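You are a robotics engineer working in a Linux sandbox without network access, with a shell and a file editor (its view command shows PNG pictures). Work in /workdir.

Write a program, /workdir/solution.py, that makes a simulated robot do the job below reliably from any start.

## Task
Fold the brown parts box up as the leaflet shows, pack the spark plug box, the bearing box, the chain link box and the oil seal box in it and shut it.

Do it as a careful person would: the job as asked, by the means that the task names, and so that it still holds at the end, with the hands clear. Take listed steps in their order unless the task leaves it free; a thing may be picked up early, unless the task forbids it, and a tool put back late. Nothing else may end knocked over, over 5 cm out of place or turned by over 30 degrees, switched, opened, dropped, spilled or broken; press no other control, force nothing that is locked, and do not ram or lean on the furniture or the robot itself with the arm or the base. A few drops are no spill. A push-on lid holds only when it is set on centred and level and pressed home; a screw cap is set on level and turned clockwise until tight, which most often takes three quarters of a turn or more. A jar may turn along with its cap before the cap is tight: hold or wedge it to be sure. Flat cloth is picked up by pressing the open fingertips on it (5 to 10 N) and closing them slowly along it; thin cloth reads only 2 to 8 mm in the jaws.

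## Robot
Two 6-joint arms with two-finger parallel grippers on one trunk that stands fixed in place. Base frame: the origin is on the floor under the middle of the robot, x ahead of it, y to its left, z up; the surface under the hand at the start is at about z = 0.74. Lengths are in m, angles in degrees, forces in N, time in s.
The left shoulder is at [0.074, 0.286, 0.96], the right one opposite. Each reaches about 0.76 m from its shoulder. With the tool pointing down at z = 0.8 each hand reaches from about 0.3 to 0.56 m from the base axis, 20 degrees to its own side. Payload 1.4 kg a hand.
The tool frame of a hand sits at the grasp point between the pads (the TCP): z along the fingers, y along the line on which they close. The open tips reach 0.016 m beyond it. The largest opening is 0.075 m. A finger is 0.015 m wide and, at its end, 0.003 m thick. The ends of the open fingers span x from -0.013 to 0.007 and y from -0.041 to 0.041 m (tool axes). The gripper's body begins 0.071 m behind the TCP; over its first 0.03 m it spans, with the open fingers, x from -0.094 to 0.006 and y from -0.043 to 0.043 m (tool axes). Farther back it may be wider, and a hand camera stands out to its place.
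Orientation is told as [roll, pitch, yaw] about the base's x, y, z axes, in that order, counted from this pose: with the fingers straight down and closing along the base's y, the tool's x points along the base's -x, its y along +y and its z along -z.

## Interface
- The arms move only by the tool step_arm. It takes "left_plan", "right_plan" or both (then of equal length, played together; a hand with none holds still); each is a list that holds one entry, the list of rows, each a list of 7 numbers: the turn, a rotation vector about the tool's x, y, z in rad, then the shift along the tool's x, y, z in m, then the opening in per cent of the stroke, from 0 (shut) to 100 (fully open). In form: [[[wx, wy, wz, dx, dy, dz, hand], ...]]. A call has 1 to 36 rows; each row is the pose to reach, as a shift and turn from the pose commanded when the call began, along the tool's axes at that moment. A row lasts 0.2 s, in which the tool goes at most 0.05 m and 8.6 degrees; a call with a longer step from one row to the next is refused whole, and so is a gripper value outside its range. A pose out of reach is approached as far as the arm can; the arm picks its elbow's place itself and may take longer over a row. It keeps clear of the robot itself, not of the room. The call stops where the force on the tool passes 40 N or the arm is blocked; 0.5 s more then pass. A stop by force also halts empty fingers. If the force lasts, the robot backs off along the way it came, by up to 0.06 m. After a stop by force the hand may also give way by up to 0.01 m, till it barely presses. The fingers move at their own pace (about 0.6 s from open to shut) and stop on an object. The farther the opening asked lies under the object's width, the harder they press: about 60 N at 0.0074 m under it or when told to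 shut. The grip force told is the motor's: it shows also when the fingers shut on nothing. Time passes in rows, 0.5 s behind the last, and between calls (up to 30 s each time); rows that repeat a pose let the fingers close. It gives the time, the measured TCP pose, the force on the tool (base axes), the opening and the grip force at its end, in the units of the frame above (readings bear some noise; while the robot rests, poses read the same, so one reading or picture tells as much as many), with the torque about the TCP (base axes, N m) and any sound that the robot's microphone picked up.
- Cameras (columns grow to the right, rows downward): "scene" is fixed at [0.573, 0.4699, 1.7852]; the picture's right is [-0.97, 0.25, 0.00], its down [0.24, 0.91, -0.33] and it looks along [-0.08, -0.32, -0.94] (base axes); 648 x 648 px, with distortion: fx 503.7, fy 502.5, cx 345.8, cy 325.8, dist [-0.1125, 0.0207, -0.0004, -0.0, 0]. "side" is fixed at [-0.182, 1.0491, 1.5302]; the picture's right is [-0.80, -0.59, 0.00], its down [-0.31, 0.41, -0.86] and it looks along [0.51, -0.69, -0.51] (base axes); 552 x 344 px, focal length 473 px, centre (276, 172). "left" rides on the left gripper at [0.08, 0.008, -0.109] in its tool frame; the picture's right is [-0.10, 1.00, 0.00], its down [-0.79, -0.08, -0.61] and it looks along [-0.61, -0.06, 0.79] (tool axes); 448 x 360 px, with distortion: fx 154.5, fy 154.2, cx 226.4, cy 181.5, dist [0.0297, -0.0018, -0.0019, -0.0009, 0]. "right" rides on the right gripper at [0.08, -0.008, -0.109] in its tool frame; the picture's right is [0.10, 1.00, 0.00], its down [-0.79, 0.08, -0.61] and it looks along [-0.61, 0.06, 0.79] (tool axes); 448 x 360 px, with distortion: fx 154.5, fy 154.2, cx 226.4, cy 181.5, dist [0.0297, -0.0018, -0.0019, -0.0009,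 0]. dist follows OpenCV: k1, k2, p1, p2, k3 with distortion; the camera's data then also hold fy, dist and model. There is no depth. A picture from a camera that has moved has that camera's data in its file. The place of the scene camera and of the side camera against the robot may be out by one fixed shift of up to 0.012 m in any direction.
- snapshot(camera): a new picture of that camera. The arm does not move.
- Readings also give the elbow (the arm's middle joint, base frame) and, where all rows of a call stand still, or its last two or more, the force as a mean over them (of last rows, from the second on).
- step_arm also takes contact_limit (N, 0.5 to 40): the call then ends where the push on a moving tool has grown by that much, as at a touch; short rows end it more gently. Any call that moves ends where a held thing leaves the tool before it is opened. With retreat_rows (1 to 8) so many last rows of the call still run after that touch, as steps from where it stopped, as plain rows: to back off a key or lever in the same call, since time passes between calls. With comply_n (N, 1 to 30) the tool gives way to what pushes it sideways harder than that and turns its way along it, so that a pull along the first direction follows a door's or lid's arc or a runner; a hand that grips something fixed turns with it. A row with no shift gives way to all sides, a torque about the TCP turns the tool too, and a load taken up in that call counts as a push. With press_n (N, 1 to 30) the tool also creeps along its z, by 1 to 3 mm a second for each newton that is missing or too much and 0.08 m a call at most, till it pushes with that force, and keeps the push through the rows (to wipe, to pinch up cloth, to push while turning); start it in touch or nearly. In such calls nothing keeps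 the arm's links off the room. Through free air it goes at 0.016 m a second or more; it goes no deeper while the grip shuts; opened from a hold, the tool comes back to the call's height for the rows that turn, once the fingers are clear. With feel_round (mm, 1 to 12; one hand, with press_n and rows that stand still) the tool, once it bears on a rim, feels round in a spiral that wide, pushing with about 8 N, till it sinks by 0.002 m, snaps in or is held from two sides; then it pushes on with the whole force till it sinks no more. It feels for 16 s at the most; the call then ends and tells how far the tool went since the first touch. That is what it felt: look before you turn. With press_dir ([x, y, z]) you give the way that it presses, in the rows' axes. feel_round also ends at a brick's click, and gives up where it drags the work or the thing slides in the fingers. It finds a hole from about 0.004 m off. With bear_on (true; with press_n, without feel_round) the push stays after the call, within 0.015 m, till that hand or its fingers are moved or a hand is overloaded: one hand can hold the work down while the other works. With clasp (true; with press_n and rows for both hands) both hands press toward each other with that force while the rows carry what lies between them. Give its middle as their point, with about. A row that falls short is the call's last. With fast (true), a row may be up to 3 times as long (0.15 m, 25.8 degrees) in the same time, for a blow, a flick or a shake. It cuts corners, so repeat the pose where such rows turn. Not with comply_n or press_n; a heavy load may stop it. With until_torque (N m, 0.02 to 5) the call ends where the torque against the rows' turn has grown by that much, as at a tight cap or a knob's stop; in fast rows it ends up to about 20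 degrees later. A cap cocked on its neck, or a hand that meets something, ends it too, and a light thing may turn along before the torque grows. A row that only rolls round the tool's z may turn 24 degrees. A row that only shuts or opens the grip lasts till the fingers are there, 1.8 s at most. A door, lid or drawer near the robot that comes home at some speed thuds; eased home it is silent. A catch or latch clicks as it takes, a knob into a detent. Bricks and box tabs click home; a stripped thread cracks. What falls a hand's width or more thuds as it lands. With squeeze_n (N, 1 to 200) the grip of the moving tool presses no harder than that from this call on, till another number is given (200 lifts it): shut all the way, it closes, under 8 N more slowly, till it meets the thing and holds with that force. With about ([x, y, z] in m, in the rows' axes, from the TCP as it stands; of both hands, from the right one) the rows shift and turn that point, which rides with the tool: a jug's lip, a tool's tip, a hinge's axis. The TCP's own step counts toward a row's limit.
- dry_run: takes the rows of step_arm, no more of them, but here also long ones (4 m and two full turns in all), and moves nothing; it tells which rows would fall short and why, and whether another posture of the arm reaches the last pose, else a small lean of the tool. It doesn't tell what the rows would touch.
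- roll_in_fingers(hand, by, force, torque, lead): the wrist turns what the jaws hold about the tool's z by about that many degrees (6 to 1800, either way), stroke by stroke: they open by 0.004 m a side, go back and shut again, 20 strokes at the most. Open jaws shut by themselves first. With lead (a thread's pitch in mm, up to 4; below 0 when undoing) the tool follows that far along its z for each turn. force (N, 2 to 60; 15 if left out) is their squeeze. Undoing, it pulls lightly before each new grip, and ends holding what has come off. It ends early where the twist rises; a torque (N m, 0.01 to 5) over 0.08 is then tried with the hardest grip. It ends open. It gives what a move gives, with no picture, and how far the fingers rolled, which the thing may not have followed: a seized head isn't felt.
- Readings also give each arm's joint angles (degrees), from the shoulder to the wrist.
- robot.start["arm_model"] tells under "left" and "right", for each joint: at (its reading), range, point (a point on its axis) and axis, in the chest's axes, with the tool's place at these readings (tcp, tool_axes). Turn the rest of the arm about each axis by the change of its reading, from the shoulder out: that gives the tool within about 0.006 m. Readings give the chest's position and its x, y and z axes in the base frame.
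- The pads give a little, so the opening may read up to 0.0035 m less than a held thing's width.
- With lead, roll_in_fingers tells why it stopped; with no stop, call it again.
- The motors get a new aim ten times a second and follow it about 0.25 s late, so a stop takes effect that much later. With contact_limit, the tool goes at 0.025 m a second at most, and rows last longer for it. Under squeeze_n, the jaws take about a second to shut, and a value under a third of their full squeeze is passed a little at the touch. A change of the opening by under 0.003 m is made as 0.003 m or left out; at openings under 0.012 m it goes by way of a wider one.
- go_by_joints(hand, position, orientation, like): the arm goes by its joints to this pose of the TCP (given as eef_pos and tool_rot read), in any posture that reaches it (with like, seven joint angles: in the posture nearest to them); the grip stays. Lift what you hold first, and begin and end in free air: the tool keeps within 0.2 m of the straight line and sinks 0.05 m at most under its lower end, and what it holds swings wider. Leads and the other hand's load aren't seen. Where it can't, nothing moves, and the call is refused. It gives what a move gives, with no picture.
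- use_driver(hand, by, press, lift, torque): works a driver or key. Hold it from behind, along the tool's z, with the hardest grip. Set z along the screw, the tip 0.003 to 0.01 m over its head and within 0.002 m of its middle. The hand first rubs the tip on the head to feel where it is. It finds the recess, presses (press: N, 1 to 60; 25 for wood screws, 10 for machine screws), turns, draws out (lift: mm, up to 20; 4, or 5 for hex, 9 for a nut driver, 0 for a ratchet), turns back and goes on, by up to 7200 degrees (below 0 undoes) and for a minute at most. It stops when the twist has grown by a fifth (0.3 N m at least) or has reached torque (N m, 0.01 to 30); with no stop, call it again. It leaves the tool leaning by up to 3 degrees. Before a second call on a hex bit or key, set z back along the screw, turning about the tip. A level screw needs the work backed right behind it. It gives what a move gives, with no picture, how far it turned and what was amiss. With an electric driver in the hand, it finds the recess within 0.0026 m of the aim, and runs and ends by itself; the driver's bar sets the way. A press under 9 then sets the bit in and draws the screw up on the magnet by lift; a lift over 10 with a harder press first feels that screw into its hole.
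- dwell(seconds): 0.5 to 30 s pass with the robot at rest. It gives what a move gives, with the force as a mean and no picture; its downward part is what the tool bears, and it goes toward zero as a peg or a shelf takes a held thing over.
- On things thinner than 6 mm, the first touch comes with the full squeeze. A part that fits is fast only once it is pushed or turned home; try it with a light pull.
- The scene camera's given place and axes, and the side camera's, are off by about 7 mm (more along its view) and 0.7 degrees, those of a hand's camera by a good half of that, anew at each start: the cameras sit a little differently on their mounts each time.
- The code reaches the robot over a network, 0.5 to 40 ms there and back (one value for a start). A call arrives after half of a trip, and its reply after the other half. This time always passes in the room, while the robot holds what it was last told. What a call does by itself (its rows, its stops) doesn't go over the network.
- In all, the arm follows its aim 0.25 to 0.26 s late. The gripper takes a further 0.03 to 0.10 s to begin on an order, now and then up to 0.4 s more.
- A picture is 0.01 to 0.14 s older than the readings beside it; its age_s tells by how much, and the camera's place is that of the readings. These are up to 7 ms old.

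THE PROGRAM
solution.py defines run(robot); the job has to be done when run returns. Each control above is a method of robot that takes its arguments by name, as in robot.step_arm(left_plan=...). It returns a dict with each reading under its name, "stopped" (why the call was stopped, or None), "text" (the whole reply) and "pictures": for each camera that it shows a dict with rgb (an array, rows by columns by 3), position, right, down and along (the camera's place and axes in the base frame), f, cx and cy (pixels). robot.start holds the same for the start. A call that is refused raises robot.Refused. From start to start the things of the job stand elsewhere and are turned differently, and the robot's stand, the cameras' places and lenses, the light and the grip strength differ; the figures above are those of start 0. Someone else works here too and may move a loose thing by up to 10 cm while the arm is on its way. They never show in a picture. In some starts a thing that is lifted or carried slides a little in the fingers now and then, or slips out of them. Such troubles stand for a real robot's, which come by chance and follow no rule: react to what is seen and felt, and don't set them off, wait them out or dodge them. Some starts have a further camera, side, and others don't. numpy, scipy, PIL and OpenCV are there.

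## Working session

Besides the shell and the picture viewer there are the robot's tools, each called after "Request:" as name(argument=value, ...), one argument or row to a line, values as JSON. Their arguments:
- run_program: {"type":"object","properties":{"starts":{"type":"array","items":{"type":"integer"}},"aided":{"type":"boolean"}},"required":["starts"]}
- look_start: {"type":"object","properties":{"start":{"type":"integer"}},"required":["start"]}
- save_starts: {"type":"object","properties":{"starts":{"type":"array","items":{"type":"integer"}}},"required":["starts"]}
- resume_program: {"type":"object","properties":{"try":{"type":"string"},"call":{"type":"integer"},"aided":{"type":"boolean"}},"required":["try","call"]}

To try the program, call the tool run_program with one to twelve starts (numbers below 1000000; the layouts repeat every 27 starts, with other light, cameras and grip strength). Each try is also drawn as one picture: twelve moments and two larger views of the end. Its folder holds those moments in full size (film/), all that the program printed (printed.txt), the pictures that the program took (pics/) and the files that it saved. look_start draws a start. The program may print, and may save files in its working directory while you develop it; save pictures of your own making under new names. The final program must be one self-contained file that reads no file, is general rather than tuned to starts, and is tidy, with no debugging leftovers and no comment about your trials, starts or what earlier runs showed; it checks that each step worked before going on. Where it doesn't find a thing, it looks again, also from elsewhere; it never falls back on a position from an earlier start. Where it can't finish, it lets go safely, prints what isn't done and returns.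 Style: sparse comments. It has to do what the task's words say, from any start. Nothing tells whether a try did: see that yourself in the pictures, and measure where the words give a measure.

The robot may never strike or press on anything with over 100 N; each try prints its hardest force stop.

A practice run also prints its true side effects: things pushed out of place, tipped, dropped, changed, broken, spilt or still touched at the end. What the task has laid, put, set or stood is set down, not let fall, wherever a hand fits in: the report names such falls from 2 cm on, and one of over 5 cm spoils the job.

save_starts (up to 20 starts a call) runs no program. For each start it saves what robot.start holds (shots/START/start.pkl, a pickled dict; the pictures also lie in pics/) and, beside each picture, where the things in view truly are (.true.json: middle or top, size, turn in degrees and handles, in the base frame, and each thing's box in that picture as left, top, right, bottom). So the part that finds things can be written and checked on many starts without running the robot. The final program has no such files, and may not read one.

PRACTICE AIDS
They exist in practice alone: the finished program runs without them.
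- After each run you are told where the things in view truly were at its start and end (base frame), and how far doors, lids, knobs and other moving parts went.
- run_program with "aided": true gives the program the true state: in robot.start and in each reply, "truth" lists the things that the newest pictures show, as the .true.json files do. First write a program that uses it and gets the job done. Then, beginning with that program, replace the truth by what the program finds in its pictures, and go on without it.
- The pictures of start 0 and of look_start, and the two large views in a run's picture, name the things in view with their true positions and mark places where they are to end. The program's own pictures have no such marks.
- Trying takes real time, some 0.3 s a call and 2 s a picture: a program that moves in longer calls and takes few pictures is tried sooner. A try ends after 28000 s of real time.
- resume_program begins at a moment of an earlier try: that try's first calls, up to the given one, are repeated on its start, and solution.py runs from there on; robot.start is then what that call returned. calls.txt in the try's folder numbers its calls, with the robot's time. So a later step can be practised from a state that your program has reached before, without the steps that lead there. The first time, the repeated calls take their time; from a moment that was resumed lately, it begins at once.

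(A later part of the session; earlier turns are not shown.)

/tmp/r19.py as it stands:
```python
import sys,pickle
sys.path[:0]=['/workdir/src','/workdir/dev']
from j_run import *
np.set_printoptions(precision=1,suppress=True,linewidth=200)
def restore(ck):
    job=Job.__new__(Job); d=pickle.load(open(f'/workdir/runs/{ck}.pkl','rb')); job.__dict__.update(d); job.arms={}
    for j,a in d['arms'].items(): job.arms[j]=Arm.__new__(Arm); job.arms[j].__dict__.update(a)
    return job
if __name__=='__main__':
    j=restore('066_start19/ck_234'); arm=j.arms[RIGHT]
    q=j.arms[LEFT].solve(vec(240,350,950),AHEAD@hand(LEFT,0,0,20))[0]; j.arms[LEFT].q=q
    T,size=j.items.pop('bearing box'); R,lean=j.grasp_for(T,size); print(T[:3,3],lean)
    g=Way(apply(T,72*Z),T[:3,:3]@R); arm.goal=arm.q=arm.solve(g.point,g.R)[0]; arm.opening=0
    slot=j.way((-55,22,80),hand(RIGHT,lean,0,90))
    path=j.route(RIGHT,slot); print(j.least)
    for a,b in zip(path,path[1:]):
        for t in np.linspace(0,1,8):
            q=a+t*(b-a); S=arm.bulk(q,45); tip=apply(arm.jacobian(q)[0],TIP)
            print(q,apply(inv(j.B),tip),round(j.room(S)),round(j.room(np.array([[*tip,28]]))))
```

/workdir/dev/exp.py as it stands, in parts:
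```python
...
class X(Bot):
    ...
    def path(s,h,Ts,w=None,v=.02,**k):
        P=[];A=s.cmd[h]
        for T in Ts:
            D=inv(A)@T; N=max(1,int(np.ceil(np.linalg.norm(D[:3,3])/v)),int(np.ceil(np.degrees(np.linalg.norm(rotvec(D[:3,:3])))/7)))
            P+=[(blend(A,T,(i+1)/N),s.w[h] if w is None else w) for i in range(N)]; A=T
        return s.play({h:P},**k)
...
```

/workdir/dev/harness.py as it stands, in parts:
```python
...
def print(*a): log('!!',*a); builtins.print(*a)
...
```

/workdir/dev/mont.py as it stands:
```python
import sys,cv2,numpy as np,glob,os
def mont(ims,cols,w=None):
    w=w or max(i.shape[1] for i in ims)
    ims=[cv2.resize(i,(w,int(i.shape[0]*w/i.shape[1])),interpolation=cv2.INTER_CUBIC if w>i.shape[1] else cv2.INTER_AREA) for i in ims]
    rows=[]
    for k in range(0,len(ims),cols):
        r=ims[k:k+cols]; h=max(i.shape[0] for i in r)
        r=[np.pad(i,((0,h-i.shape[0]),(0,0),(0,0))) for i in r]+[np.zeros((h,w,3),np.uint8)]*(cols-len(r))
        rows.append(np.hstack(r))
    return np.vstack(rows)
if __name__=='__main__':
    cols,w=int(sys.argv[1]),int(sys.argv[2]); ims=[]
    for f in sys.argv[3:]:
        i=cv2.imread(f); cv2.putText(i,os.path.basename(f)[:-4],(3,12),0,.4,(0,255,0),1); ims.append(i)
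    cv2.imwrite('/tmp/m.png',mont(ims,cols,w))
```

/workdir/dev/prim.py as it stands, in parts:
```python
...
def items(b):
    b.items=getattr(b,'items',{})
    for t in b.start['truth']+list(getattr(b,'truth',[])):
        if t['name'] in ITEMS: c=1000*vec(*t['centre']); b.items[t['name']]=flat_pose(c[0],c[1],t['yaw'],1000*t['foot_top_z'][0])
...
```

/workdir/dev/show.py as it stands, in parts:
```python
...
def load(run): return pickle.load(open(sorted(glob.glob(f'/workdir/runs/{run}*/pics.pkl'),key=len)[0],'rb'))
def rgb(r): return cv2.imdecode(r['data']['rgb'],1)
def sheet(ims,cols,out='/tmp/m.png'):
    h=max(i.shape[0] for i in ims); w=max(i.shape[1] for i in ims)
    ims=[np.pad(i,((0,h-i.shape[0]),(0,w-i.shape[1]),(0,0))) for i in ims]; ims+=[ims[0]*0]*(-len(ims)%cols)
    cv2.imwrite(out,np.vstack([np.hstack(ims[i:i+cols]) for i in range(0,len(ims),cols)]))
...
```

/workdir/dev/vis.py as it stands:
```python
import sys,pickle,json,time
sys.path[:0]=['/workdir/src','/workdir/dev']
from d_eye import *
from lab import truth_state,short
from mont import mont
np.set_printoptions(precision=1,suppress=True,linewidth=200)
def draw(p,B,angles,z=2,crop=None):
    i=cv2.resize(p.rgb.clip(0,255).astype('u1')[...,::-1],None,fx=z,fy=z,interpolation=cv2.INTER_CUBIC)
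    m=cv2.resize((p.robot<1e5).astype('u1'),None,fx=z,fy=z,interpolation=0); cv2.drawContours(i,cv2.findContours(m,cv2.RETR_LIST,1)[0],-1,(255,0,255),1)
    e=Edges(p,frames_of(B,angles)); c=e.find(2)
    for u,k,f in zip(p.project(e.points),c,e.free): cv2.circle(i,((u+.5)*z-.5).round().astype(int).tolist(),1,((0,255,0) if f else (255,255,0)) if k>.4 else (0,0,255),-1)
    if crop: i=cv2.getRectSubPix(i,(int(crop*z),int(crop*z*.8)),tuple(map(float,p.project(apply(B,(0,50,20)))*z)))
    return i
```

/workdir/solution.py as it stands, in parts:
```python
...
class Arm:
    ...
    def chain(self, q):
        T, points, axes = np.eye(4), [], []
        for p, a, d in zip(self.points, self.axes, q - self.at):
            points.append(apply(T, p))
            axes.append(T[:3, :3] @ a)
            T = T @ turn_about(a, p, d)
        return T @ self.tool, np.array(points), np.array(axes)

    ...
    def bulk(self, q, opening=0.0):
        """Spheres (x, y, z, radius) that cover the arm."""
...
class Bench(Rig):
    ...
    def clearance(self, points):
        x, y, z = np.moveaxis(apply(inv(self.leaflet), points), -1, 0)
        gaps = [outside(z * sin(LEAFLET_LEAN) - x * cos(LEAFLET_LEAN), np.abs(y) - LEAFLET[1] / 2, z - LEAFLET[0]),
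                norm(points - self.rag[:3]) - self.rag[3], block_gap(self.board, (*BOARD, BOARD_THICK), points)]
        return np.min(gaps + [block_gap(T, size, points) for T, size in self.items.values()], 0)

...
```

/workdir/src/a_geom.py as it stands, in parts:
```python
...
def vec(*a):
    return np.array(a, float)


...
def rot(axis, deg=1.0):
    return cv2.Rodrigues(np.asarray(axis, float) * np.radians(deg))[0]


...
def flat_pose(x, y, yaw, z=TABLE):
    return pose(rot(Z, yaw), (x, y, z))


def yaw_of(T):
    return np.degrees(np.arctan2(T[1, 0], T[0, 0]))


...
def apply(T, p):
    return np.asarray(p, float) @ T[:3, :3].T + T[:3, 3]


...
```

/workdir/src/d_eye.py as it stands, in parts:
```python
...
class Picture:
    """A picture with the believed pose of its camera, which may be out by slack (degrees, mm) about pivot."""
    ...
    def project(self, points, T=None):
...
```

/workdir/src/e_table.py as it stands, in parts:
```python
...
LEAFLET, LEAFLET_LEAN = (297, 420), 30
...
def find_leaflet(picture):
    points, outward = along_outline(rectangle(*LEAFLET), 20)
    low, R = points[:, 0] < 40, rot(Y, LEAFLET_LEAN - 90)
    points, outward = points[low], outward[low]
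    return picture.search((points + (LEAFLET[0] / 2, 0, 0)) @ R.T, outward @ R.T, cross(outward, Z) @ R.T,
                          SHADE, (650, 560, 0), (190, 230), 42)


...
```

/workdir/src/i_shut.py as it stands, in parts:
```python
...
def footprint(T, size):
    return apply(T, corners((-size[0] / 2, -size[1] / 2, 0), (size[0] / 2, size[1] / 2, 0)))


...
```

View /workdir/runs/072_start5/film.png

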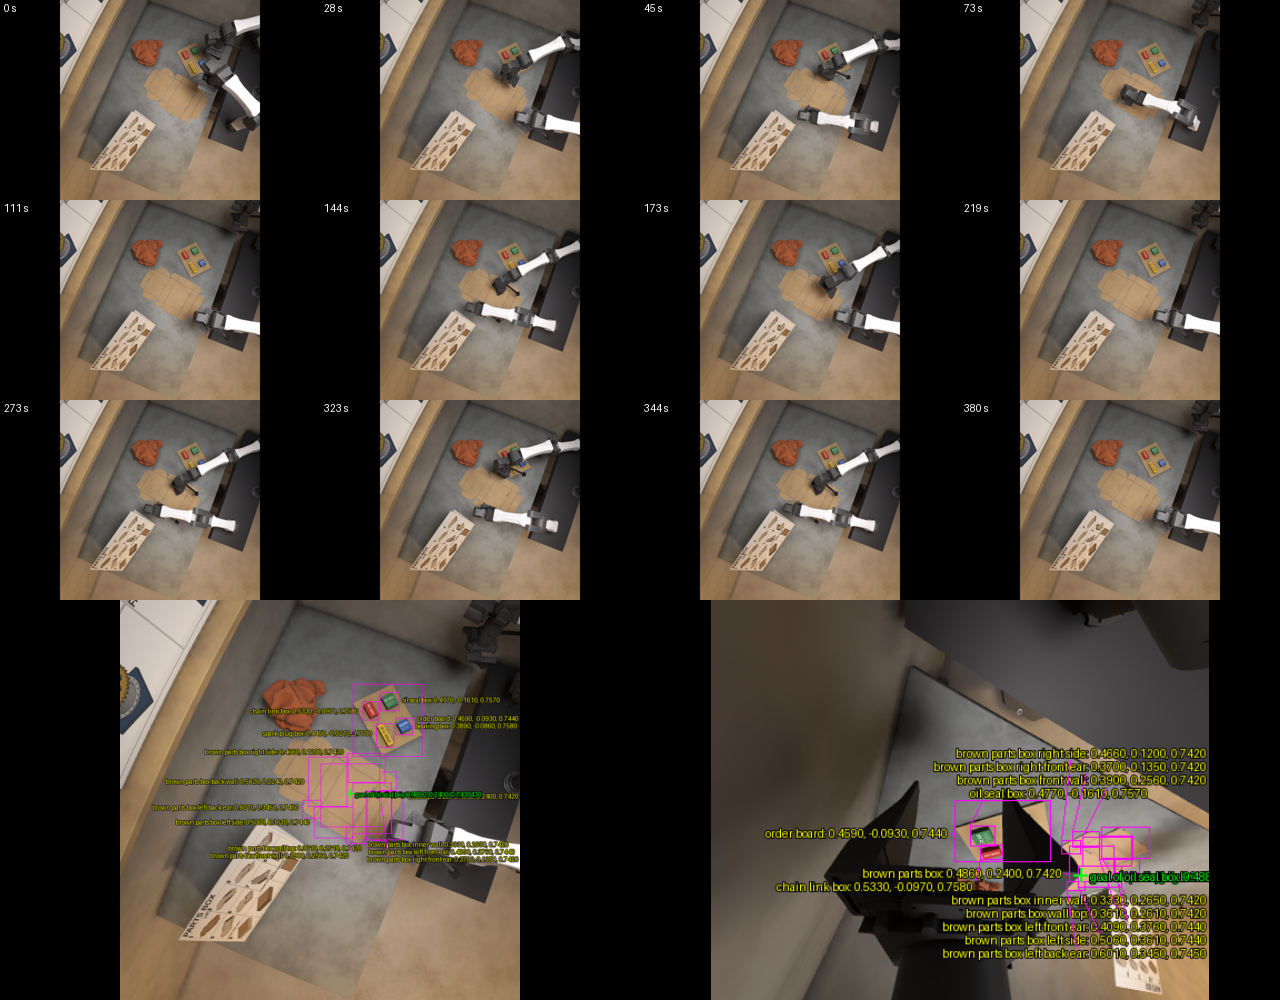

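```bash
cd /workdir; dev/lc 072_start5 0 110 200; echo; dev/lc 072_start26 0 110 200
```

```text
0 t=0 cpu=1 FIND THE BLANK
 4 calibrate box(441,224,-100) err(-2,4,-0.0)
 19 calibrate box(441,224,-100) err(-2,4,-0.0)
 calib [ 0.3 -1. 1.4 -3.9 -1.5 -3.7] [-4. 4. 4.] [-1.1 -0.1 1.5 0.1 -1.8 0.7] [ 4. -3. 2.] box(440,220,-100) err(1,4,-0.3) items 4
19 t=35 cpu=7 LAY THE BLANK READY
 place [ 475. 220. -100.] 2.7s
 24 stay box(440,220,-100) err(1,4,-0.3)
 30 drag box(469,222,-99) err(1,5,-0.8)
 33 calibrate box(469,222,-99) err(2,5,-0.9)
 64 calibrate box(469,222,-99) err(2,5,-0.9)
 calib [ 0.9 -0.9 0.5 -3.3 -1.7 -3.1] [-5. 8. -0.] [-1.2 0.6 0.1 0.8 -1.9 0.7] [ 4. -7. 2.] box(471,219,-99) err(4,7,-1.1) items 4
64 t=110 cpu=22 FOLD THE LEFT SIDE
 68 stay box(471,219,-99) err(4,7,-0.9)
 lean off 68 right 10
 lean off 69 right 10
 75 fold_side box(479,232,-99) err(4,7,-0.9) Ls=5/0
 80 fold_side box(480,233,-99) err(4,7,-1.2) Ls=15/13
 # 81 ['the left forearm leant on something, up to 12 N', 'row 5 (left hand): the arm was blocked'] [([12., 5., -2.]), ([3., 1., 6.])]
 90 inspect box(478,232,-99) err(4,6,-1.0) Ls=13/13
 96 inspect box(478,232,-99) err(4,7,-1.0) Ls=11/13
96 t=178 cpu=29 FOLD THE LEFT SIDE
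 place [ 475. 212. -100.] 2.5s
 101 stay box(478,232,-99) err(4,6,-0.9) Ls=11/13
 107 drag box(478,220,-99) err(3,7,-0.6) Ls=10/7

0 t=0 cpu=1 FIND THE BLANK
 4 calibrate box(443,189,-102) err(8,1,-0.0)
 19 calibrate box(443,188,-102) err(8,1,0.0)
 calib [ 0.9 -1.5 1.3 1.5 1.5 0.4] [ 2. 3. -5.] [ 0.1 -0.4 0.8 1.2 -0.6 -1.1] [ 1. -6. -3.] box(435,197,-102) err(2,-9,-0.2) items 4
19 t=36 cpu=7 LAY THE BLANK READY
 place [ 475. 196. -100.] 2.4s
 24 stay box(434,196,-102) err(3,-9,-0.1)
 30 drag box(468,197,-99) err(2,-9,0.5)
 33 calibrate box(468,197,-100) err(3,-9,0.4)
 64 calibrate box(468,197,-100) err(3,-9,0.4)
 calib [ 0.6 -0.9 1.5 1.2 1.3 -0.1] [ 1. 5. -0.] [ 0.5 0.6 -0.2 1.2 -0.6 -0.8] [-1. -6. 1.] box(467,201,-100) err(-1,-11,0.4) items 4
64 t=109 cpu=20 FOLD THE LEFT SIDE
 68 stay box(467,201,-100) err(-1,-11,0.5)
 75 fold_side box(474,211,-100) err(-1,-11,0.5) Ls=13/0
 81 fold_side box(473,211,-99) err(-1,-11,0.7) Ls=6/0 Lfe=-15/0 Lbe=-15/0
81 t=146 cpu=24 FOLD THE LEFT SIDE
 85 stay box(473,212,-100) err(-2,-11,0.5) Ls=6/0 Lfe=-15/0 Lbe=-15/0
 lean off 85 right 9
 lean off 86 right 9
 92 fold_side box(481,223,-99) err(-1,-11,0.6) Ls=16/0 Lfe=-15/0 Lbe=-15/0
 98 fold_side box(480,222,-99) err(-1,-11,-0.1) Ls=-3/0 Lbe=-3/0
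98 t=179 cpu=29 FOLD THE LEFT SIDE
 place [ 475. 204. -100.] 2.5s
 103 stay box(480,223,-99) err(-1,-11,-0.2) Ls=-3/0 Lbe=-3/0
 109 drag box(479,212,-100) err(-1,-11,0.4) Ls=-3/-0
```

```bash
cd /workdir; cat /tmp/t10.py; cat dev/lay.py | head -40; cat shots/5/pics/*scene*.true.json | python -c "
import json,sys
d=json.load(sys.stdin)
for t in (d if isinstance(d,list) else d.get('things',d)): print(str(t)[:260])" | grep -v 'brown parts box ' | head -20
```

```text
import sys; sys.path.insert(0,'/workdir/dev')
from vis import *
from j_run import *
L=pickle.load(open('/workdir/dev/layouts.pkl','rb'))
UP={('side',s):90 for s in BOTH}; UP.update({(k,s):90 for s in BOTH for k in('front ear','back ear')},front=90,top=90,inner=90)
for s in map(int,sys.argv[1:]):
    class Rb: start=pickle.load(open(f'/workdir/shots/{s}/start.pkl','rb'))
    b=Job.__new__(Job); Rig.__init__(b,Rb); l=L[s]; b.B=l['B']; b.angles={}; b.board,b.leaflet,b.rag,b.edge=l['board'],l['leaflet'],l['rag'],l['edge']
    b.items={n:r for n,r in l['items'].items() if r}; t=time.time(); o=[]
    for t_ in l['truth']:
        if t_['name']=='order board': b.board=flat_pose(*1000*vec(*t_['centre'][:2]),t_['yaw'])
    def ph(P,A,m,tag,tr=0):
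        b.angles=A; p=b.better_place(P,m)
        if p is None: o.append(f'{tag} stay'); p=(*b.B[:2,3],yaw_of(b.B))
        else:
            o.append(f'{tag}({p[0]:.0f},{p[1]:.0f},{p[2]:.0f})'); T=b.track_to(p); c=b.crowding(T[1:],b.card_spheres(0)).max()
            if c>0: o.append(f'LACK{c:.0f}')
        o.append(f's{b.strain(p,P,{}):.0f}'); b.B=flat_pose(*p)
    ph(FRONT_WORK,{},8,'front'); ph(BACK_WORK,UP,8,'back'); b.items={}; ph(LID_WORK,{**UP,'back':13},8,'lid'); ph(SHUT_WORK,{**UP,'back':13,'flap':64,('wing',1):90,('wing',-1):90},2,'shut')
    print(s,*o,round(time.time()-t),flush=True)
import pickle,json,sys
from base import *
from mont import mont
S=.3
xs=np.arange(1000,100,-1/S); ys=np.arange(800,-560,-1/S)
Y,X_=np.meshgrid(ys,xs); G=np.stack([X_,Y,np.full_like(Y,742)],-1)/1000
ims=[]
for s in range(int(sys.argv[1]),int(sys.argv[2])):
    d=pickle.load(open(f'../shots/{s}/start.pkl','rb')); c=d['pictures']['scene']
    uv=project(c,G).astype('f4'); i=cv2.remap(c['rgb'],uv[...,0],uv[...,1],cv2.INTER_CUBIC)[...,::-1].copy()
    for x in range(200,1000,100): cv2.line(i,(0,int((1000-x)*S)),(6,int((1000-x)*S)),(0,255,0)); cv2.putText(i,str(x//100),(8,int((1000-x)*S)+4),0,.3,(0,255,0))
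    cv2.line(i,(int(800*S),0),(int(800*S),8),(0,255,0)); cv2.drawMarker(i,(int(800*S),int(580*S)),(0,255,0),0,8)
    cv2.putText(i,str(s),(30,14),0,.5,(0,255,0)); ims.append(i)
cv2.imwrite('/tmp/m.png',mont(ims,4))
{'name': 'brown parts box', 'centre': [0.436, 0.222, 0.741], 'size': [0.193, 0.143, 0.003], 'yaw': -100.0, 'tilt': 0, 'foot_top_z': [0.74, 0.743], 'box': [348, 266, 442, 368]}
{'name': 'spark plug box', 'centre': [0.445, -0.021, 0.76], 'size': [0.023, 0.088, 0.022], 'yaw': -131.0, 'tilt': 0, 'foot_top_z': [0.749, 0.771], 'box': [415, 200, 443, 238]}
{'name': 'bearing box', 'centre': [0.389, -0.086, 0.758], 'size': [0.046, 0.046, 0.018], 'yaw': -131.0, 'tilt': 0, 'foot_top_z': [0.749, 0.767], 'box': [446, 191, 470, 215]}
{'name': 'chain link box', 'centre': [0.533, -0.097, 0.758], 'size': [0.036, 0.06, 0.018], 'yaw': -131.0, 'tilt': 0, 'foot_top_z': [0.749, 0.767], 'box': [393, 164, 419, 194]}
{'name': 'oil seal box', 'centre': [0.477, -0.161, 0.757], 'size': [0.05, 0.054, 0.017], 'yaw': -131.0, 'tilt': 0, 'foot_top_z': [0.749, 0.766], 'box': [421, 149, 452, 179]}
{'name': 'order board', 'centre': [0.459, -0.093, 0.744], 'size': [0.18, 0.24, 0.009], 'yaw': -131.0, 'tilt': 0, 'foot_top_z': [0.74, 0.749], 'box': [377, 136, 477, 253]}
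```

```bash
cd /workdir; python dev/show.py 072_start26 66 98 ls 4; python - <<'E'
import pickle,numpy as np
np.set_printoptions(precision=1,suppress=True,linewidth=200)
f=open('/workdir/runs/072_start26/joints.pkl','rb')
while True:
    try: n,st,fn,d=pickle.load(f)
    except EOFError: break
    if 64<=n<=80:
        for k,(q,goal,aim,drag,push,force,reading,torque,text) in d.items(): print(n,fn,k,reading[:3,3],'F',force,'push',push,'q',q,'dq',q-goal)
E
```

```text
12
65 play -1 [506.6 368.7 823.9] F [-10.1  -2.4  -0.4] push [0. 0. 0.] q [-10.1  58.4  53.1  68.8  81.2 -19.2] dq [-0.  -0.6  1.1 -1.   0.  -0.1]
66 play 1 [458.8 169.8 828.6] F [-5.1 -6.   0.3] push [0. 0. 0.] q [45.1 75.5 22.7 54.8 86.  58.8] dq [ 0.1  0.6 -1.3  0.3 -0.1 -0.2]
69 play 1 [473.2 190.4 759.1] F [ 0.  -3.5 23.3] push [  0.    0.  -19.2] q [45.5 83.5 24.  41.  86.2 60.5] dq [-0.2  0.5  0.  -0.6 -0.7 -0. ]
70 play 1 [472.4 193.7 756.9] F [ 2.  -5.4 25.1] push [  1.3   7.9 -27.9] q [45.7 84.3 23.2 40.6 86.1 60.6] dq [ 0.   1.3 -0.8 -1.  -0.8  0.1]
71 play -1 [500.  335.7 758.1] F [ 3.4  4.3 13.2] push [ -0.5  -3.  -12. ] q [ -6.1  60.6  64.4  55.3  82.1 -15.3] dq [-0.2 -0.3  0.   0.3  1.1 -0.4]
72 play -1 [490.3 273.1 794.1] F [ 7.8  1.  -3.2] push [ -3.2 -19.1  -4.6] q [-3.2 57.3 64.5 60.8 69.7 -9.8] dq [  1.3   0.6   0.6   1.3 -11.3   3.7]
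73 play -1 [501.7 340.3 782.1] F [-9.5 -1.9  1.7] push [0. 0. 0.] q [ -7.2  59.   61.9  59.5  80.7 -15.5] dq [-0.  -0.3  0.4 -0.1 -0.4  0.6]
76 play -1 [492.5 269.1 758. ] F [-8.4 -0.7  5.7] push [-0.  -0.1 -4. ] q [ -5.8  59.2  71.5  49.7  59.9 -13.7] dq [-0.   0.1  0.4 -0.2 -0.4 -0. ]
78 play -1 [509.7 356.5 832.3] F [-9.4 -3.1  0.8] push [0. 0. 0.] q [-15.4  62.3  47.3  74.4  61.1 -24.2] dq [-0.1 -0.5  0.9 -1.6  0.   0.3]
79 play 1 [447.9 155.3 835.9] F [ 6.9  7.7 -0.4] push [0. 0. 0.] q [45.  58.3 56.5 34.2 86.6 60.1] dq [-0.1  0.4 -0.6  0.5 -0.   0.1]
```

View /tmp/m.png

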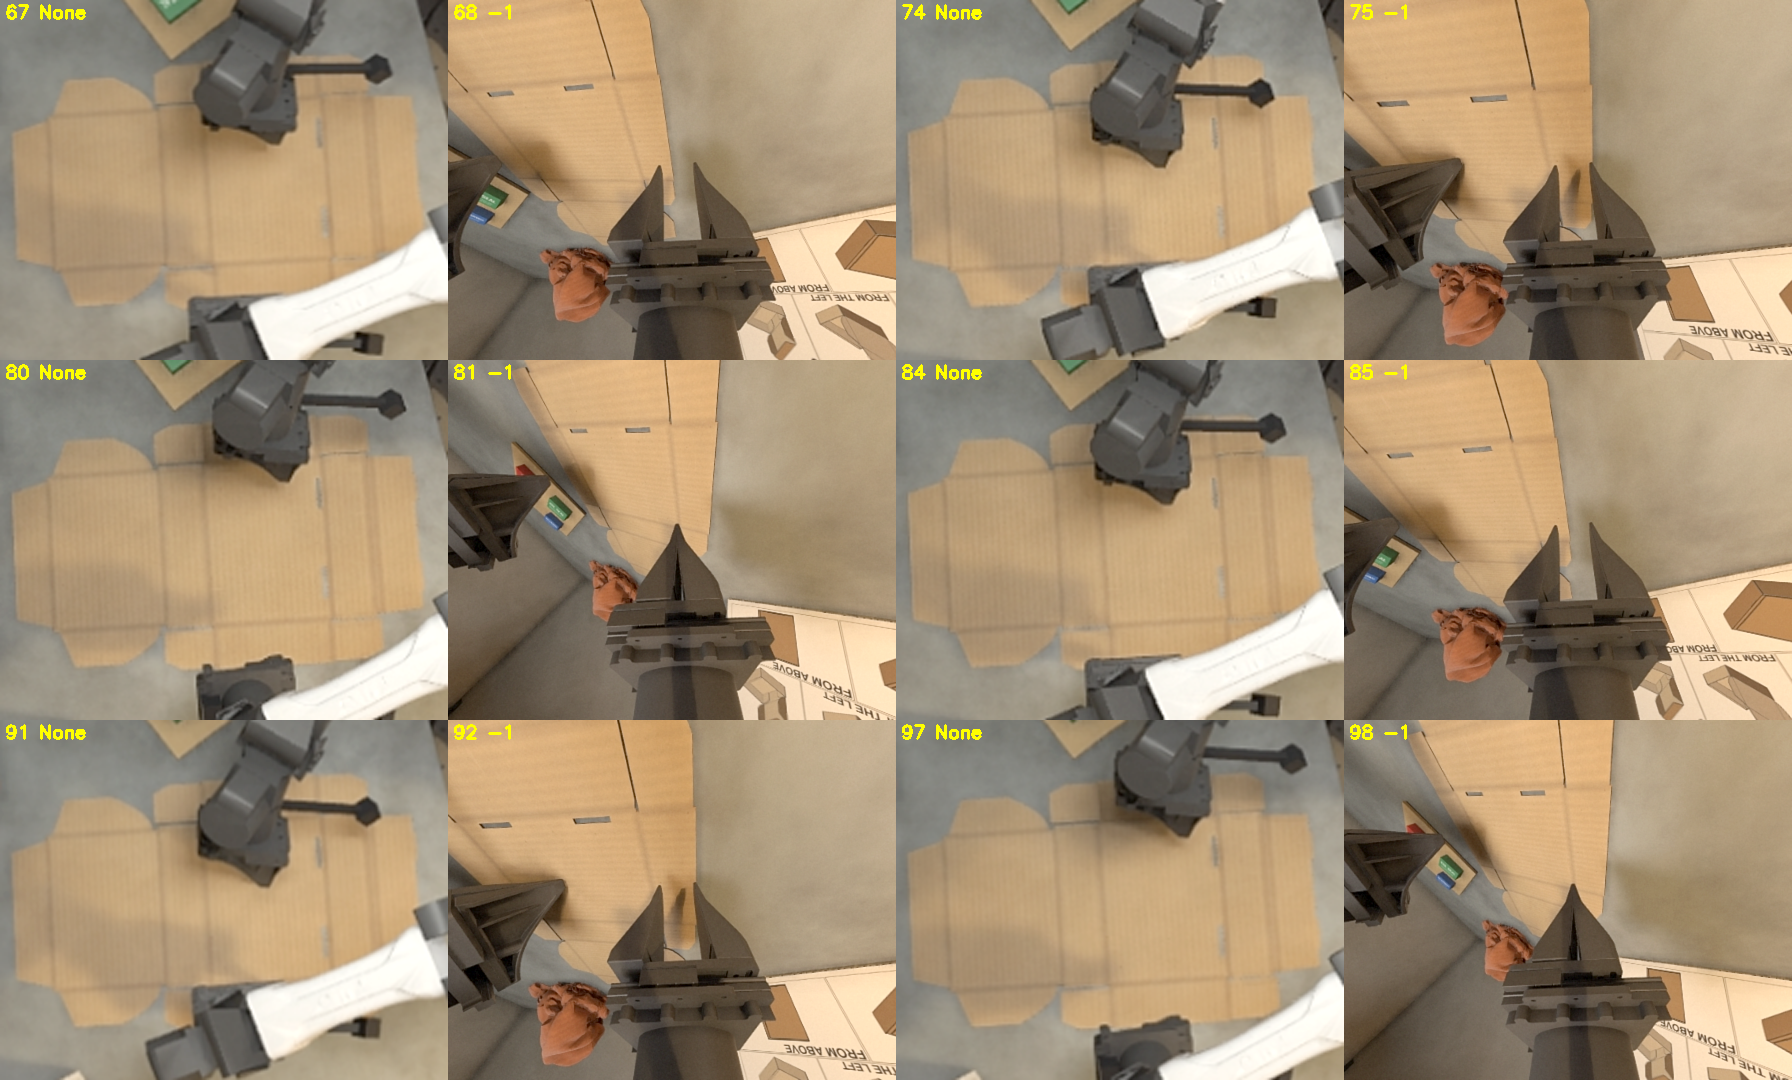

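```bash
cd /workdir; python - <<'E'
import sys; sys.path[:0]=['/workdir/dev','/workdir/src']
import pickle
from j_run import *
np.set_printoptions(precision=0,suppress=True,linewidth=200)
L=pickle.load(open('/workdir/dev/layouts.pkl','rb'))
for s in range(27):
    l=L[s]; f=lambda T:(int(T[0,3]),int(T[1,3]),int(yaw_of(T)))
    tb=[t for t in l['truth'] if t['name']=='order board'][0]
    B=flat_pose(*1000*vec(*tb['centre'][:2]),tb['yaw']); c=footprint(B,(180,240)); k=c[c[:,1].argmax()]
    lf=apply(l['leaflet'],[(0,-210,0),(0,210,0)])[:,:2]
    st=pickle.load(open(f'/workdir/shots/{s}/start.pkl','rb'))
    print(s,'box',f(l['B']),'board corner',k[:2],'leaf',f(l['leaflet']),*lf,'edge',l['edge'],'rag',l['rag'][[0,1,3]],'chest z',st['chest position'][2])
print(st['arm_model']['left'])
E
```

```text
0 box (434, 36, -107) board corner [ 407. -132.] leaf (614, 433, 1) [619. 224.] [609. 643.] edge 254.0 rag [ 869. -215.  116.] chest z 0.9598
1 box (381, 21, -77) board corner [ 460. -115.] leaf (532, 431, 4) [547. 222.] [518. 640.] edge 206.0 rag [ 815. -220.  114.] chest z 0.9597
2 box (521, 151, 30) board corner [462. -38.] leaf (690, 536, -4) [673. 327.] [707. 745.] edge 254.0 rag [ 874. -120.  120.] chest z 0.96
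3 box (398, 111, -74) board corner [279. -71.] leaf (611, 523, -10) [573. 317.] [650. 729.] edge 206.0 rag [0. 0. 0.] chest z 0.9601
4 box (429, 95, -72) board corner [430. -72.] leaf (648, 558, -17) [586. 358.] [711. 759.] edge 254.0 rag [ 874. -118.  121.] chest z 0.96
5 box (436, 222, -99) board corner [427.  54.] leaf (588, 692, -13) [540. 488.] [637. 896.] edge 203.0 rag [818. -21. 118.] chest z 0.9598
6 box (480, 172, -90) board corner [255. -47.] leaf (527, 540, 14) [581. 337.] [474. 743.] edge 203.0 rag [ 839. -118.  133.] chest z 0.9599
7 box (458, 233, -98) board corner [350. -17.] leaf (768, 604, -20) [697. 407.] [840. 801.] edge 254.0 rag [883. -18. 125.] chest z 0.96
8 box (419, 176, 23) board corner [418. -92.] leaf (687, 505, -8) [658. 298.] [717. 713.] edge 251.0 rag [ 864. -176.  114.] chest z 0.9601Traceback (most recent call last):
  File "<stdin>", line 8, in <module>
IndexError: list index out of range
```

```bash
cd /workdir; python - <<'E'
import sys; sys.path[:0]=['/workdir/dev','/workdir/src']
import pickle
from j_run import *
np.set_printoptions(precision=0,suppress=True,linewidth=200)
L=pickle.load(open('/workdir/dev/layouts.pkl','rb'))
for s in range(9,27):
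    l=L[s]; f=lambda T:(int(T[0,3]),int(T[1,3]),int(yaw_of(T)))
    B=l['board']
    for tb in [t for t in l['truth'] if t['name']=='order board']: B=flat_pose(*1000*vec(*tb['centre'][:2]),tb['yaw'])
    c=footprint(B,(180,240)); k=c[c[:,1].argmax()]
    lf=apply(l['leaflet'],[(0,-210,0),(0,210,0)])[:,:2]
    print(s,'box',f(l['B']),'board corner',k[:2],'leaf',f(l['leaflet']),lf[0],'edge',l['edge'],'rag',l['rag'][[0,1,3]])
st=pickle.load(open(f'/workdir/shots/5/start.pkl','rb'))
print(st['arm_model']['left']['range'], st['arm_model']['left']['point'],st['arm_model']['left']['at'])
print([t for t in L[5]['truth'] if 'box' not in t['name']])
E
python dev/show.py 072_start5 80 81 ls 2; dev/lc 072_start6 225 240 200;  dev/lc 072_start10 225 245 200; dev/lc 072_start23 228 245 200
```

```text
9 box (493, 106, 2) board corner [ 576. -113.] leaf (727, 482, -16) [670. 281.] edge 302.0 rag [ 919. -219.  119.]
10 box (437, 141, -123) board corner [486. -51.] leaf (632, 601, -19) [563. 403.] edge 254.0 rag [ 875. -115.  122.]
11 box (403, 117, -10) board corner [ 350. -157.] leaf (674, 504, 4) [689. 295.] edge 254.0 rag [ 843. -168.  111.]
12 box (407, 230, -157) board corner [ 360. -100.] leaf (686, 445, 18) [753. 247.] edge 203.0 rag [830. -79.  99.]
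13 box (463, 100, 16) board corner [ 547. -122.] leaf (748, 422, 3) [761. 213.] edge 302.0 rag [ 921. -174.  119.]
14 box (437, 197, -13) board corner [ 421. -146.] leaf (664, 447, 15) [720. 244.] edge 254.0 rag [ 882. -172.  127.]
15 box (365, 125, -62) board corner [456. -53.] leaf (712, 472, 11) [754. 266.] edge 206.0 rag [ 807. -119.  110.]
16 box (453, 242, -172) board corner [ 682. -121.] leaf (624, 574, 10) [661. 368.] edge 299.0 rag [ 937. -125.  132.]
17 box (405, 166, -82) board corner [543. -60.] leaf (651, 600, -9) [618. 393.] edge 260.0 rag [0. 0. 0.]
18 box (520, 133, 4) board corner [ 490. -147.] leaf (731, 449, -6) [707. 241.] edge 305.0 rag [ 912. -220.  114.]
19 box (424, 45, -103) board corner [ 394. -211.] leaf (660, 400, 14) [711. 196.] edge 206.0 rag [ 820. -223.  116.]
20 box (475, 203, -4) board corner [398.  -2.] leaf (625, 542, 8) [657. 335.] edge 254.0 rag [ 869. -105.  107.]
21 box (448, 241, 2) board corner [342.   2.] leaf (650, 613, -12) [604. 409.] edge 302.0 rag [851. -68. 111.]
22 box (406, 188, -119) board corner [480.   3.] leaf (634, 604, -5) [615. 395.] edge 203.0 rag [825. -71. 122.]
23 box (458, 84, -101) board corner [ 474. -103.] leaf (564, 508, -10) [528. 301.] edge 254.0 rag [ 882. -153.  108.]
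24 box (420, 265, -108) board corner [439.  14.] leaf (631, 663, -1) [627. 454.] edge 203.0 rag [837. -19. 128.]
25 box (439, 119, -65) board corner [475. -51.] leaf (536, 549, 14) [587. 346.] edge 206.0 rag [ 816. -108.  105.]
26 box (444, 197, -102) board corner [558.  30.] leaf (676, 564, 20) [751. 368.] edge 254.0 rag [865. -72. 114.]
[[-148.0, 173.0], [-88.0, 118.0], [0.0, 0.0], [2.0, 175.0], [-88.0, 88.0], [2.0, 178.0], [-118.0, 118.0]] [[0.06, 0.3, -0.0409], [0.0775, 0.2904, 0.0], [0.0775, 0.2904, 0.0], [0.1263, 0.2637, 0.2581], [0.3452, 0.144, 0.2952], [0.3802, 0.1248, 0.2214], [0.3456, 0.1434, 0.1859]] [28.68, 12.17, 0.0, 83.13, 84.42, 89.44, 28.09]
[{'name': 'order board', 'centre': [0.459, -0.093, 0.744], 'size': [0.18, 0.24, 0.009], 'yaw': -131.0, 'tilt': 0, 'foot_top_z': [0.74, 0.749], 'box': [377, 136, 477, 253]}]
1
 231 tip_over box(371,64,-91) err(-7,-7,0.7) back=18/18 Lbe=91/90 Rbe=90/89
 # 232 ['the left forearm leant on something, up to 17 N', 'row 15 (left hand): the arm was blocked'] [([ 7., 1., -3.]), ([-0., -0., -0.])]
 near things -1 call 234
 239 inspect box(370,63,-91) err(-6,-7,1.1) back=20 Lbe=91/90 Rbe=90
 232 tip_over box(368,97,-91) err(-2,-7,-0.4) back=18/18 Lbe=88/89 Rbe=86/87
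 near things -3 call 233
 # 233 ['the left forearm leant on something, up to 8 N'] [([1., 1., 3.]), ([4., 1., 3.])]
 236 stay box(369,97,-92) err(-2,-6,-0.7) back=19 Lbe=88 Rbe=86/87
 near things -18 call 239
 # 239 ['the left forearm leant on something, up to 15 N', 'row 3 (left hand): the arm was blocked'] [([ 8., 1., -3.]), ([-1., -4., 7.])]
 near things -24 call 242
 near things -2 call 243
 229 tip_over box(387,-3,-72) err(7,4,-1.9) back=19/19 Lbe=89/89 Rbe=87/87
 233 stay box(386,-4,-71) err(8,4,-1.2) back=18 Lbe=89 Rbe=87/87
 near things -21 call 236
 # 236 ['row 3 (left hand): F at 40 N'] [([ 1., -0., -3.]), ([-2., -2., 6.])]
 near things -3 call 239
 245 inspect box(386,-4,-71) err(8,3,-1.4) back=17 Lbe=89/89 Rbe=87
```

View /workdir/start0/pics/000_side.png

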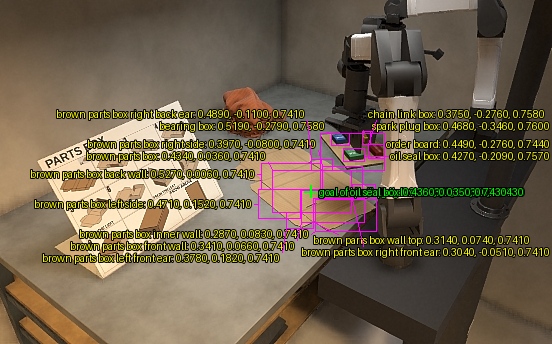

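```bash
cd /workdir; cat > /tmp/snap.py <<'E'
import pickle
def run(robot):
    out={}
    for c in ('scene','side','left'):
        try: out[c]=robot.snapshot(camera=c)
        except robot.Refused as e: print(c,e)
    pickle.dump(out,open('snap.pkl','wb'))
E
cp /tmp/snap.py solution.py; python - <<'E'
import sys; sys.path[:0]=['/tmp']
from r19 import *
import glob
for run,n0,ck in (('072_start5',81,64),('072_start6',232,219),('072_start10',239,0),('072_start10',233,0),('072_start23',236,0)):
    cks=sorted(int(c.split('_')[-1][:-4]) for c in glob.glob(f'/workdir/runs/{run}/ck_*.pkl')); ck=max(c for c in cks if c<n0)
    j=restore(f'{run}/ck_{ck}')
    f=open(f'/workdir/runs/{run}/joints.pkl','rb')
    while True:
        n,st,fn,d=pickle.load(f)
        if n==n0: break
    q=d[-1][0]; a=j.arms[-1]; T,P,A=a.chain(q+a.offset)
    S=a.bulk(q,0); c=j.clearance(S[:,:3])-S[:,3]; k=c.argmin()
    print(run,n,'q',q,'elbow',P[2].round(),'wrist',P[3].round(),'knuckle',P[4].round(),'tcp',T[:3,3].round(),'min',c[k].round(),k,len(S),S[k].round(),'leaf',j.leaflet[:2,3],round(yaw_of(j.leaflet)))
E
```

```text
072_start5 81 q [-16.4  71.3  41.6  75.5  72.7 -21.2] elbow [ 319.  372. 1048.] wrist [ 559.  438. 1010.] knuckle [591. 447. 933.] tcp [512. 386. 777.] min 199.0 41 89 [589. 440. 853.  17.] leaf [826.  660.5] -15
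072_start6 232 q [-5.7 81.3 21.8 63.5 39.6  2.1] elbow [ 340.  325. 1000.] wrist [ 591.  347. 1003.] knuckle [643. 352. 937.] tcp [591. 223. 814.] min -0.0 87 89 [646. 357. 936.  34.] leaf [516.5 546.5] 15
072_start10 239 q [-8.6 84.3 21.6 62.7 41.2 -2.1] elbow [340. 339. 984.] wrist [590. 374. 977.] knuckle [641. 381. 911.] tcp [595. 251. 786.] min -19.0 87 89 [641. 387. 911.  34.] leaf [630. 601.] -19
072_start10 233 q [-9.  80.8 23.  65.7 41.  -2.1] elbow [ 338.  341. 1000.] wrist [ 588.  378. 1002.] knuckle [637. 385. 935.] tcp [590. 253. 812.] min -2.0 87 89 [637. 391. 935.  34.] leaf [630. 601.] -19
072_start23 236 q [-7.7 54.7 85.3 19.1 45.3 25.1] elbow [ 293.  324. 1115.] wrist [494. 345. 965.] knuckle [561. 351. 915.] tcp [550. 221. 784.] min -4.0 25 89 [575. 288. 835.  22.] leaf [580.5 499.5] -11
```

Request:
resume_program(
  try="072_start5",
  call=81,
)

```text
start 5: the program ran to its end; ended at 148 s after 3 calls; force stops 0; side effects: pk box is still touched; pk box leaflet is still touched; picture: runs/073_start5/film.png
truly, at the start (base frame, m): brown parts box middle [0.436, 0.222, 0.741], turned -100.0 degrees; spark plug box middle [0.445, -0.021, 0.76], turned -131.0 degrees; brown parts box inside top [0.438, 0.221, 0.743], turned -100.0 degrees; bearing box middle [0.389, -0.086, 0.758], turned -131.0 degrees; chain link box middle [0.533, -0.097, 0.758], turned -131.0 degrees; oil seal box middle [0.477, -0.161, 0.757], turned -131.0 degrees; order board middle [0.459, -0.093, 0.744], turned -131.0 degrees; brown parts box right front ear middle [0.319, 0.118, 0.741], turned to -0.0 degrees (shut 90.0, open 0.0); brown parts box wall top middle [0.312, 0.243, 0.741], turned to -0.0 degrees (shut 90.0, open 0.0);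 brown parts box front wall middle [0.34, 0.238, 0.741], turned to -0.0 degrees (shut 90.0, open 0.0); brown parts box inner wall middle [0.284, 0.248, 0.741], turned to -0.0 degrees (shut 90.0, open 0.0); brown parts box right side middle [0.415, 0.101, 0.741], turned to 0.0 degrees (shut 90.0, open 0.0); brown parts box right back ear middle [0.511, 0.085, 0.741], turned to 0.0 degrees (shut 90.0, open 0.0); brown parts box left front ear middle [0.36, 0.358, 0.741], turned to -0.0 degrees (shut 90.0, open 0.0); brown parts box back wall middle [0.532, 0.205, 0.741], turned to -0.0 degrees (shut 90.0, open 0.0); brown parts box left side middle [0.456, 0.342, 0.741], turned to 0.0 degrees (shut 90.0, open 0.0)
truly, at the end (base frame, m): brown parts box middle [0.474, 0.238, 0.741], turned -98.0 degrees; spark plug box middle [0.445, -0.021, 0.76], turned -131.0 degrees; brown parts box inside top [0.475, 0.238, 0.743], turned -98.0 degrees; bearing box middle [0.389, -0.086, 0.758], turned -131.0 degrees; chain link box middle [0.533, -0.097, 0.758], turned -131.0 degrees; oil seal box middle [0.477, -0.161, 0.757], turned -131.0 degrees; brown parts box left side middle [0.491, 0.359, 0.747], turned to 12.9 degrees (shut 90.0, open 0.0); brown parts box right side middle [0.456, 0.118, 0.742], turned to 0.0 degrees (shut 90.0, open 0.0); brown parts box front wall middle [0.378, 0.253, 0.742], turned to 0.0 degrees (shut 90.0, open 0.0); brown parts box back wall middle [0.57, 0.224, 0.742], turned to 0.0 degrees (shut 90.0, open 0.0); brown parts box left front ear middle [0.395, 0.373, 0.747], turned to 0.0 degrees (shut 90.0, open 0.0); brown parts box left back ear middle [0.587, 0.344, 0.747], turned to 0.1 degrees (shut 90.0, open 0.0); brown parts box wall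 top middle [0.349, 0.257, 0.742], turned to -0.0 degrees (shut 90.0, open 0.0); brown parts box right front ear middle [0.36, 0.132, 0.742], turned to 0.0 degrees (shut 90.0, open 0.0); brown parts box right back ear middle [0.552, 0.104, 0.742], turned to 0.1 degrees (shut 90.0, open 0.0); brown parts box inner wall middle [0.321, 0.261, 0.742], turned to 0.0 degrees (shut 90.0, open 0.0)
truly, parts that move: brown parts box right front ear turns from 90 (shut) to 0 (open) degrees: -0 at the start, -0 to -0 on the way, 0 at the end; brown parts box wall top turns from 90 (shut) to 0 (open) degrees: -0 at the start, -0 to -0 on the way, -0 at the end; brown parts box front wall turns from 90 (shut) to 0 (open) degrees: -0 at the start, -0 to -0 on the way, 0 at the end; brown parts box inner wall turns from 90 (shut) to 0 (open) degrees: -0 at the start, -0 to -0 on the way, 0 at the end; brown parts box right side turns from 90 (shut) to 0 (open) degrees: 0 at the start, 0 to 0 on the way, 0 at the end; brown parts box right back ear turns from 90 (shut) to 0 (open) degrees: 0 at the start, 0 to 0.1 on the way, 0.1 at the end; brown parts box left front ear turns from 90 (shut) to 0 (open) degrees: -0 at the start, -0 to 0.1 on the way, 0 at the end; brown parts box back wall turns from 90 (shut) to 0 (open) degrees: -0 at the start, -0 to -0 on the way, 0 at the end
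```

```bash
cd /workdir; cat > /tmp/leaf.py <<'E'
import sys; sys.path[:0]=['/workdir/dev','/workdir/src']
import pickle,glob
from show import *
from j_run import *
def pic(r):
    p=Picture({**r['data'],'rgb':rgb(r)},r['T'],r['slack'],r['pivot']); p.robot=cv2.imdecode(r['mask'],0).astype('f4')*8; p.robot[p.robot>2000]=1e6; return p
def draw(p,T,col,i):
    R=rot(Y,LEAFLET_LEAN-90); c=np.array([(0,-210,0),(0,210,0),(297,210,0),(297,-210,0)])@R.T
    cv2.polylines(i,[p.project(apply(T,c)).astype('i4')],True,col,1)
if __name__=='__main__':
    ims=[]
    for run in sys.argv[1:]:
        R=[r for r in load(run) if r['side'] is None and r['n']<70 and r['step'] in('','find the blank','lay the blank ready')]
        o=[]
        for r in R:
            p=pic(r); T,f=find_leaflet(p); o.append(f"{r['n']}:({T[0,3]:.0f},{T[1,3]:.0f},{yaw_of(T):.0f}|{f:.2f})")
        print(run,*o); i=rgb(r)[...,::-1].copy(); i[p.robot<1e5]//=2; draw(p,T,(0,255,0),i); ims.append(cv2.resize(i[250:,:520],None,fx=.9,fy=.9))
    sheet(ims,4)
E
python /tmp/leaf.py 072_start5 072_start6 072_start7 072_start9 072_start10 072_start21 072_start23 072_start26
```

```text
072_start5 0:(828,678,-14|0.23) 3:(828,682,-14|0.23) 4:(826,678,-14|0.23) 19:(824,677,-14|0.23) 22:(828,671,-14|0.23) 28:(828,671,-14|0.23) 33:(826,668,-14|0.23) 64:(828,678,-15|0.23)
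072_start6 0:(528,542,15|0.47) 3:(528,542,15|0.47) 4:(528,538,15|0.57) 19:(529,540,15|0.50) 22:(490,654,15|0.33) 30:(518,546,15|0.51) 35:(518,544,15|0.56) 66:(518,544,15|0.53)
072_start7 0:(770,582,-21|0.58) 3:(770,582,-21|0.58) 4:(770,580,-21|0.59) 19:(768,578,-20|0.59) 22:(778,598,-21|0.56) 30:(778,598,-21|0.56) 35:(778,598,-21|0.56) 66:(778,598,-21|0.56)
072_start9 0:(728,504,-16|0.43) 3:(728,504,-16|0.43) 4:(756,596,-16|0.32) 19:(756,596,-16|0.32) 22:(720,489,-15|0.49) 33:(720,489,-15|0.49) 38:(720,489,-15|0.49) 49:(720,489,-15|0.49) 54:(720,489,-15|0.49) 64:(720,489,-15|0.49) 69:(720,489,-15|0.49)
072_start10 0:(638,600,-20|0.54) 3:(638,600,-20|0.53) 4:(640,604,-20|0.47) 19:(640,604,-20|0.47) 22:(628,601,-19|0.52) 31:(628,601,-19|0.50) 36:(628,601,-19|0.50) 67:(628,601,-19|0.50)
072_start21 0:(826,592,-13|0.26) 3:(826,590,-13|0.26) 4:(820,574,-13|0.24) 19:(814,554,-13|0.23) 22:(828,580,-13|0.27) 33:(834,546,-7|0.20) 38:(834,546,-7|0.20) 49:(692,592,0|0.43) 54:(692,592,0|0.43) 65:(698,590,1|0.45)
072_start23 0:(798,450,-10|0.20) 3:(798,449,-10|0.20) 4:(796,461,-9|0.19) 19:(796,461,-9|0.19) 20:(790,412,-11|0.20) 51:(790,412,-11|0.19)
072_start26 0:(676,558,21|0.50) 3:(676,558,21|0.50) 4:(676,556,21|0.54) 19:(676,556,21|0.54) 22:(668,564,20|0.53) 28:(668,564,20|0.53) 33:(668,564,20|0.53) 64:(668,564,20|0.53)
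```

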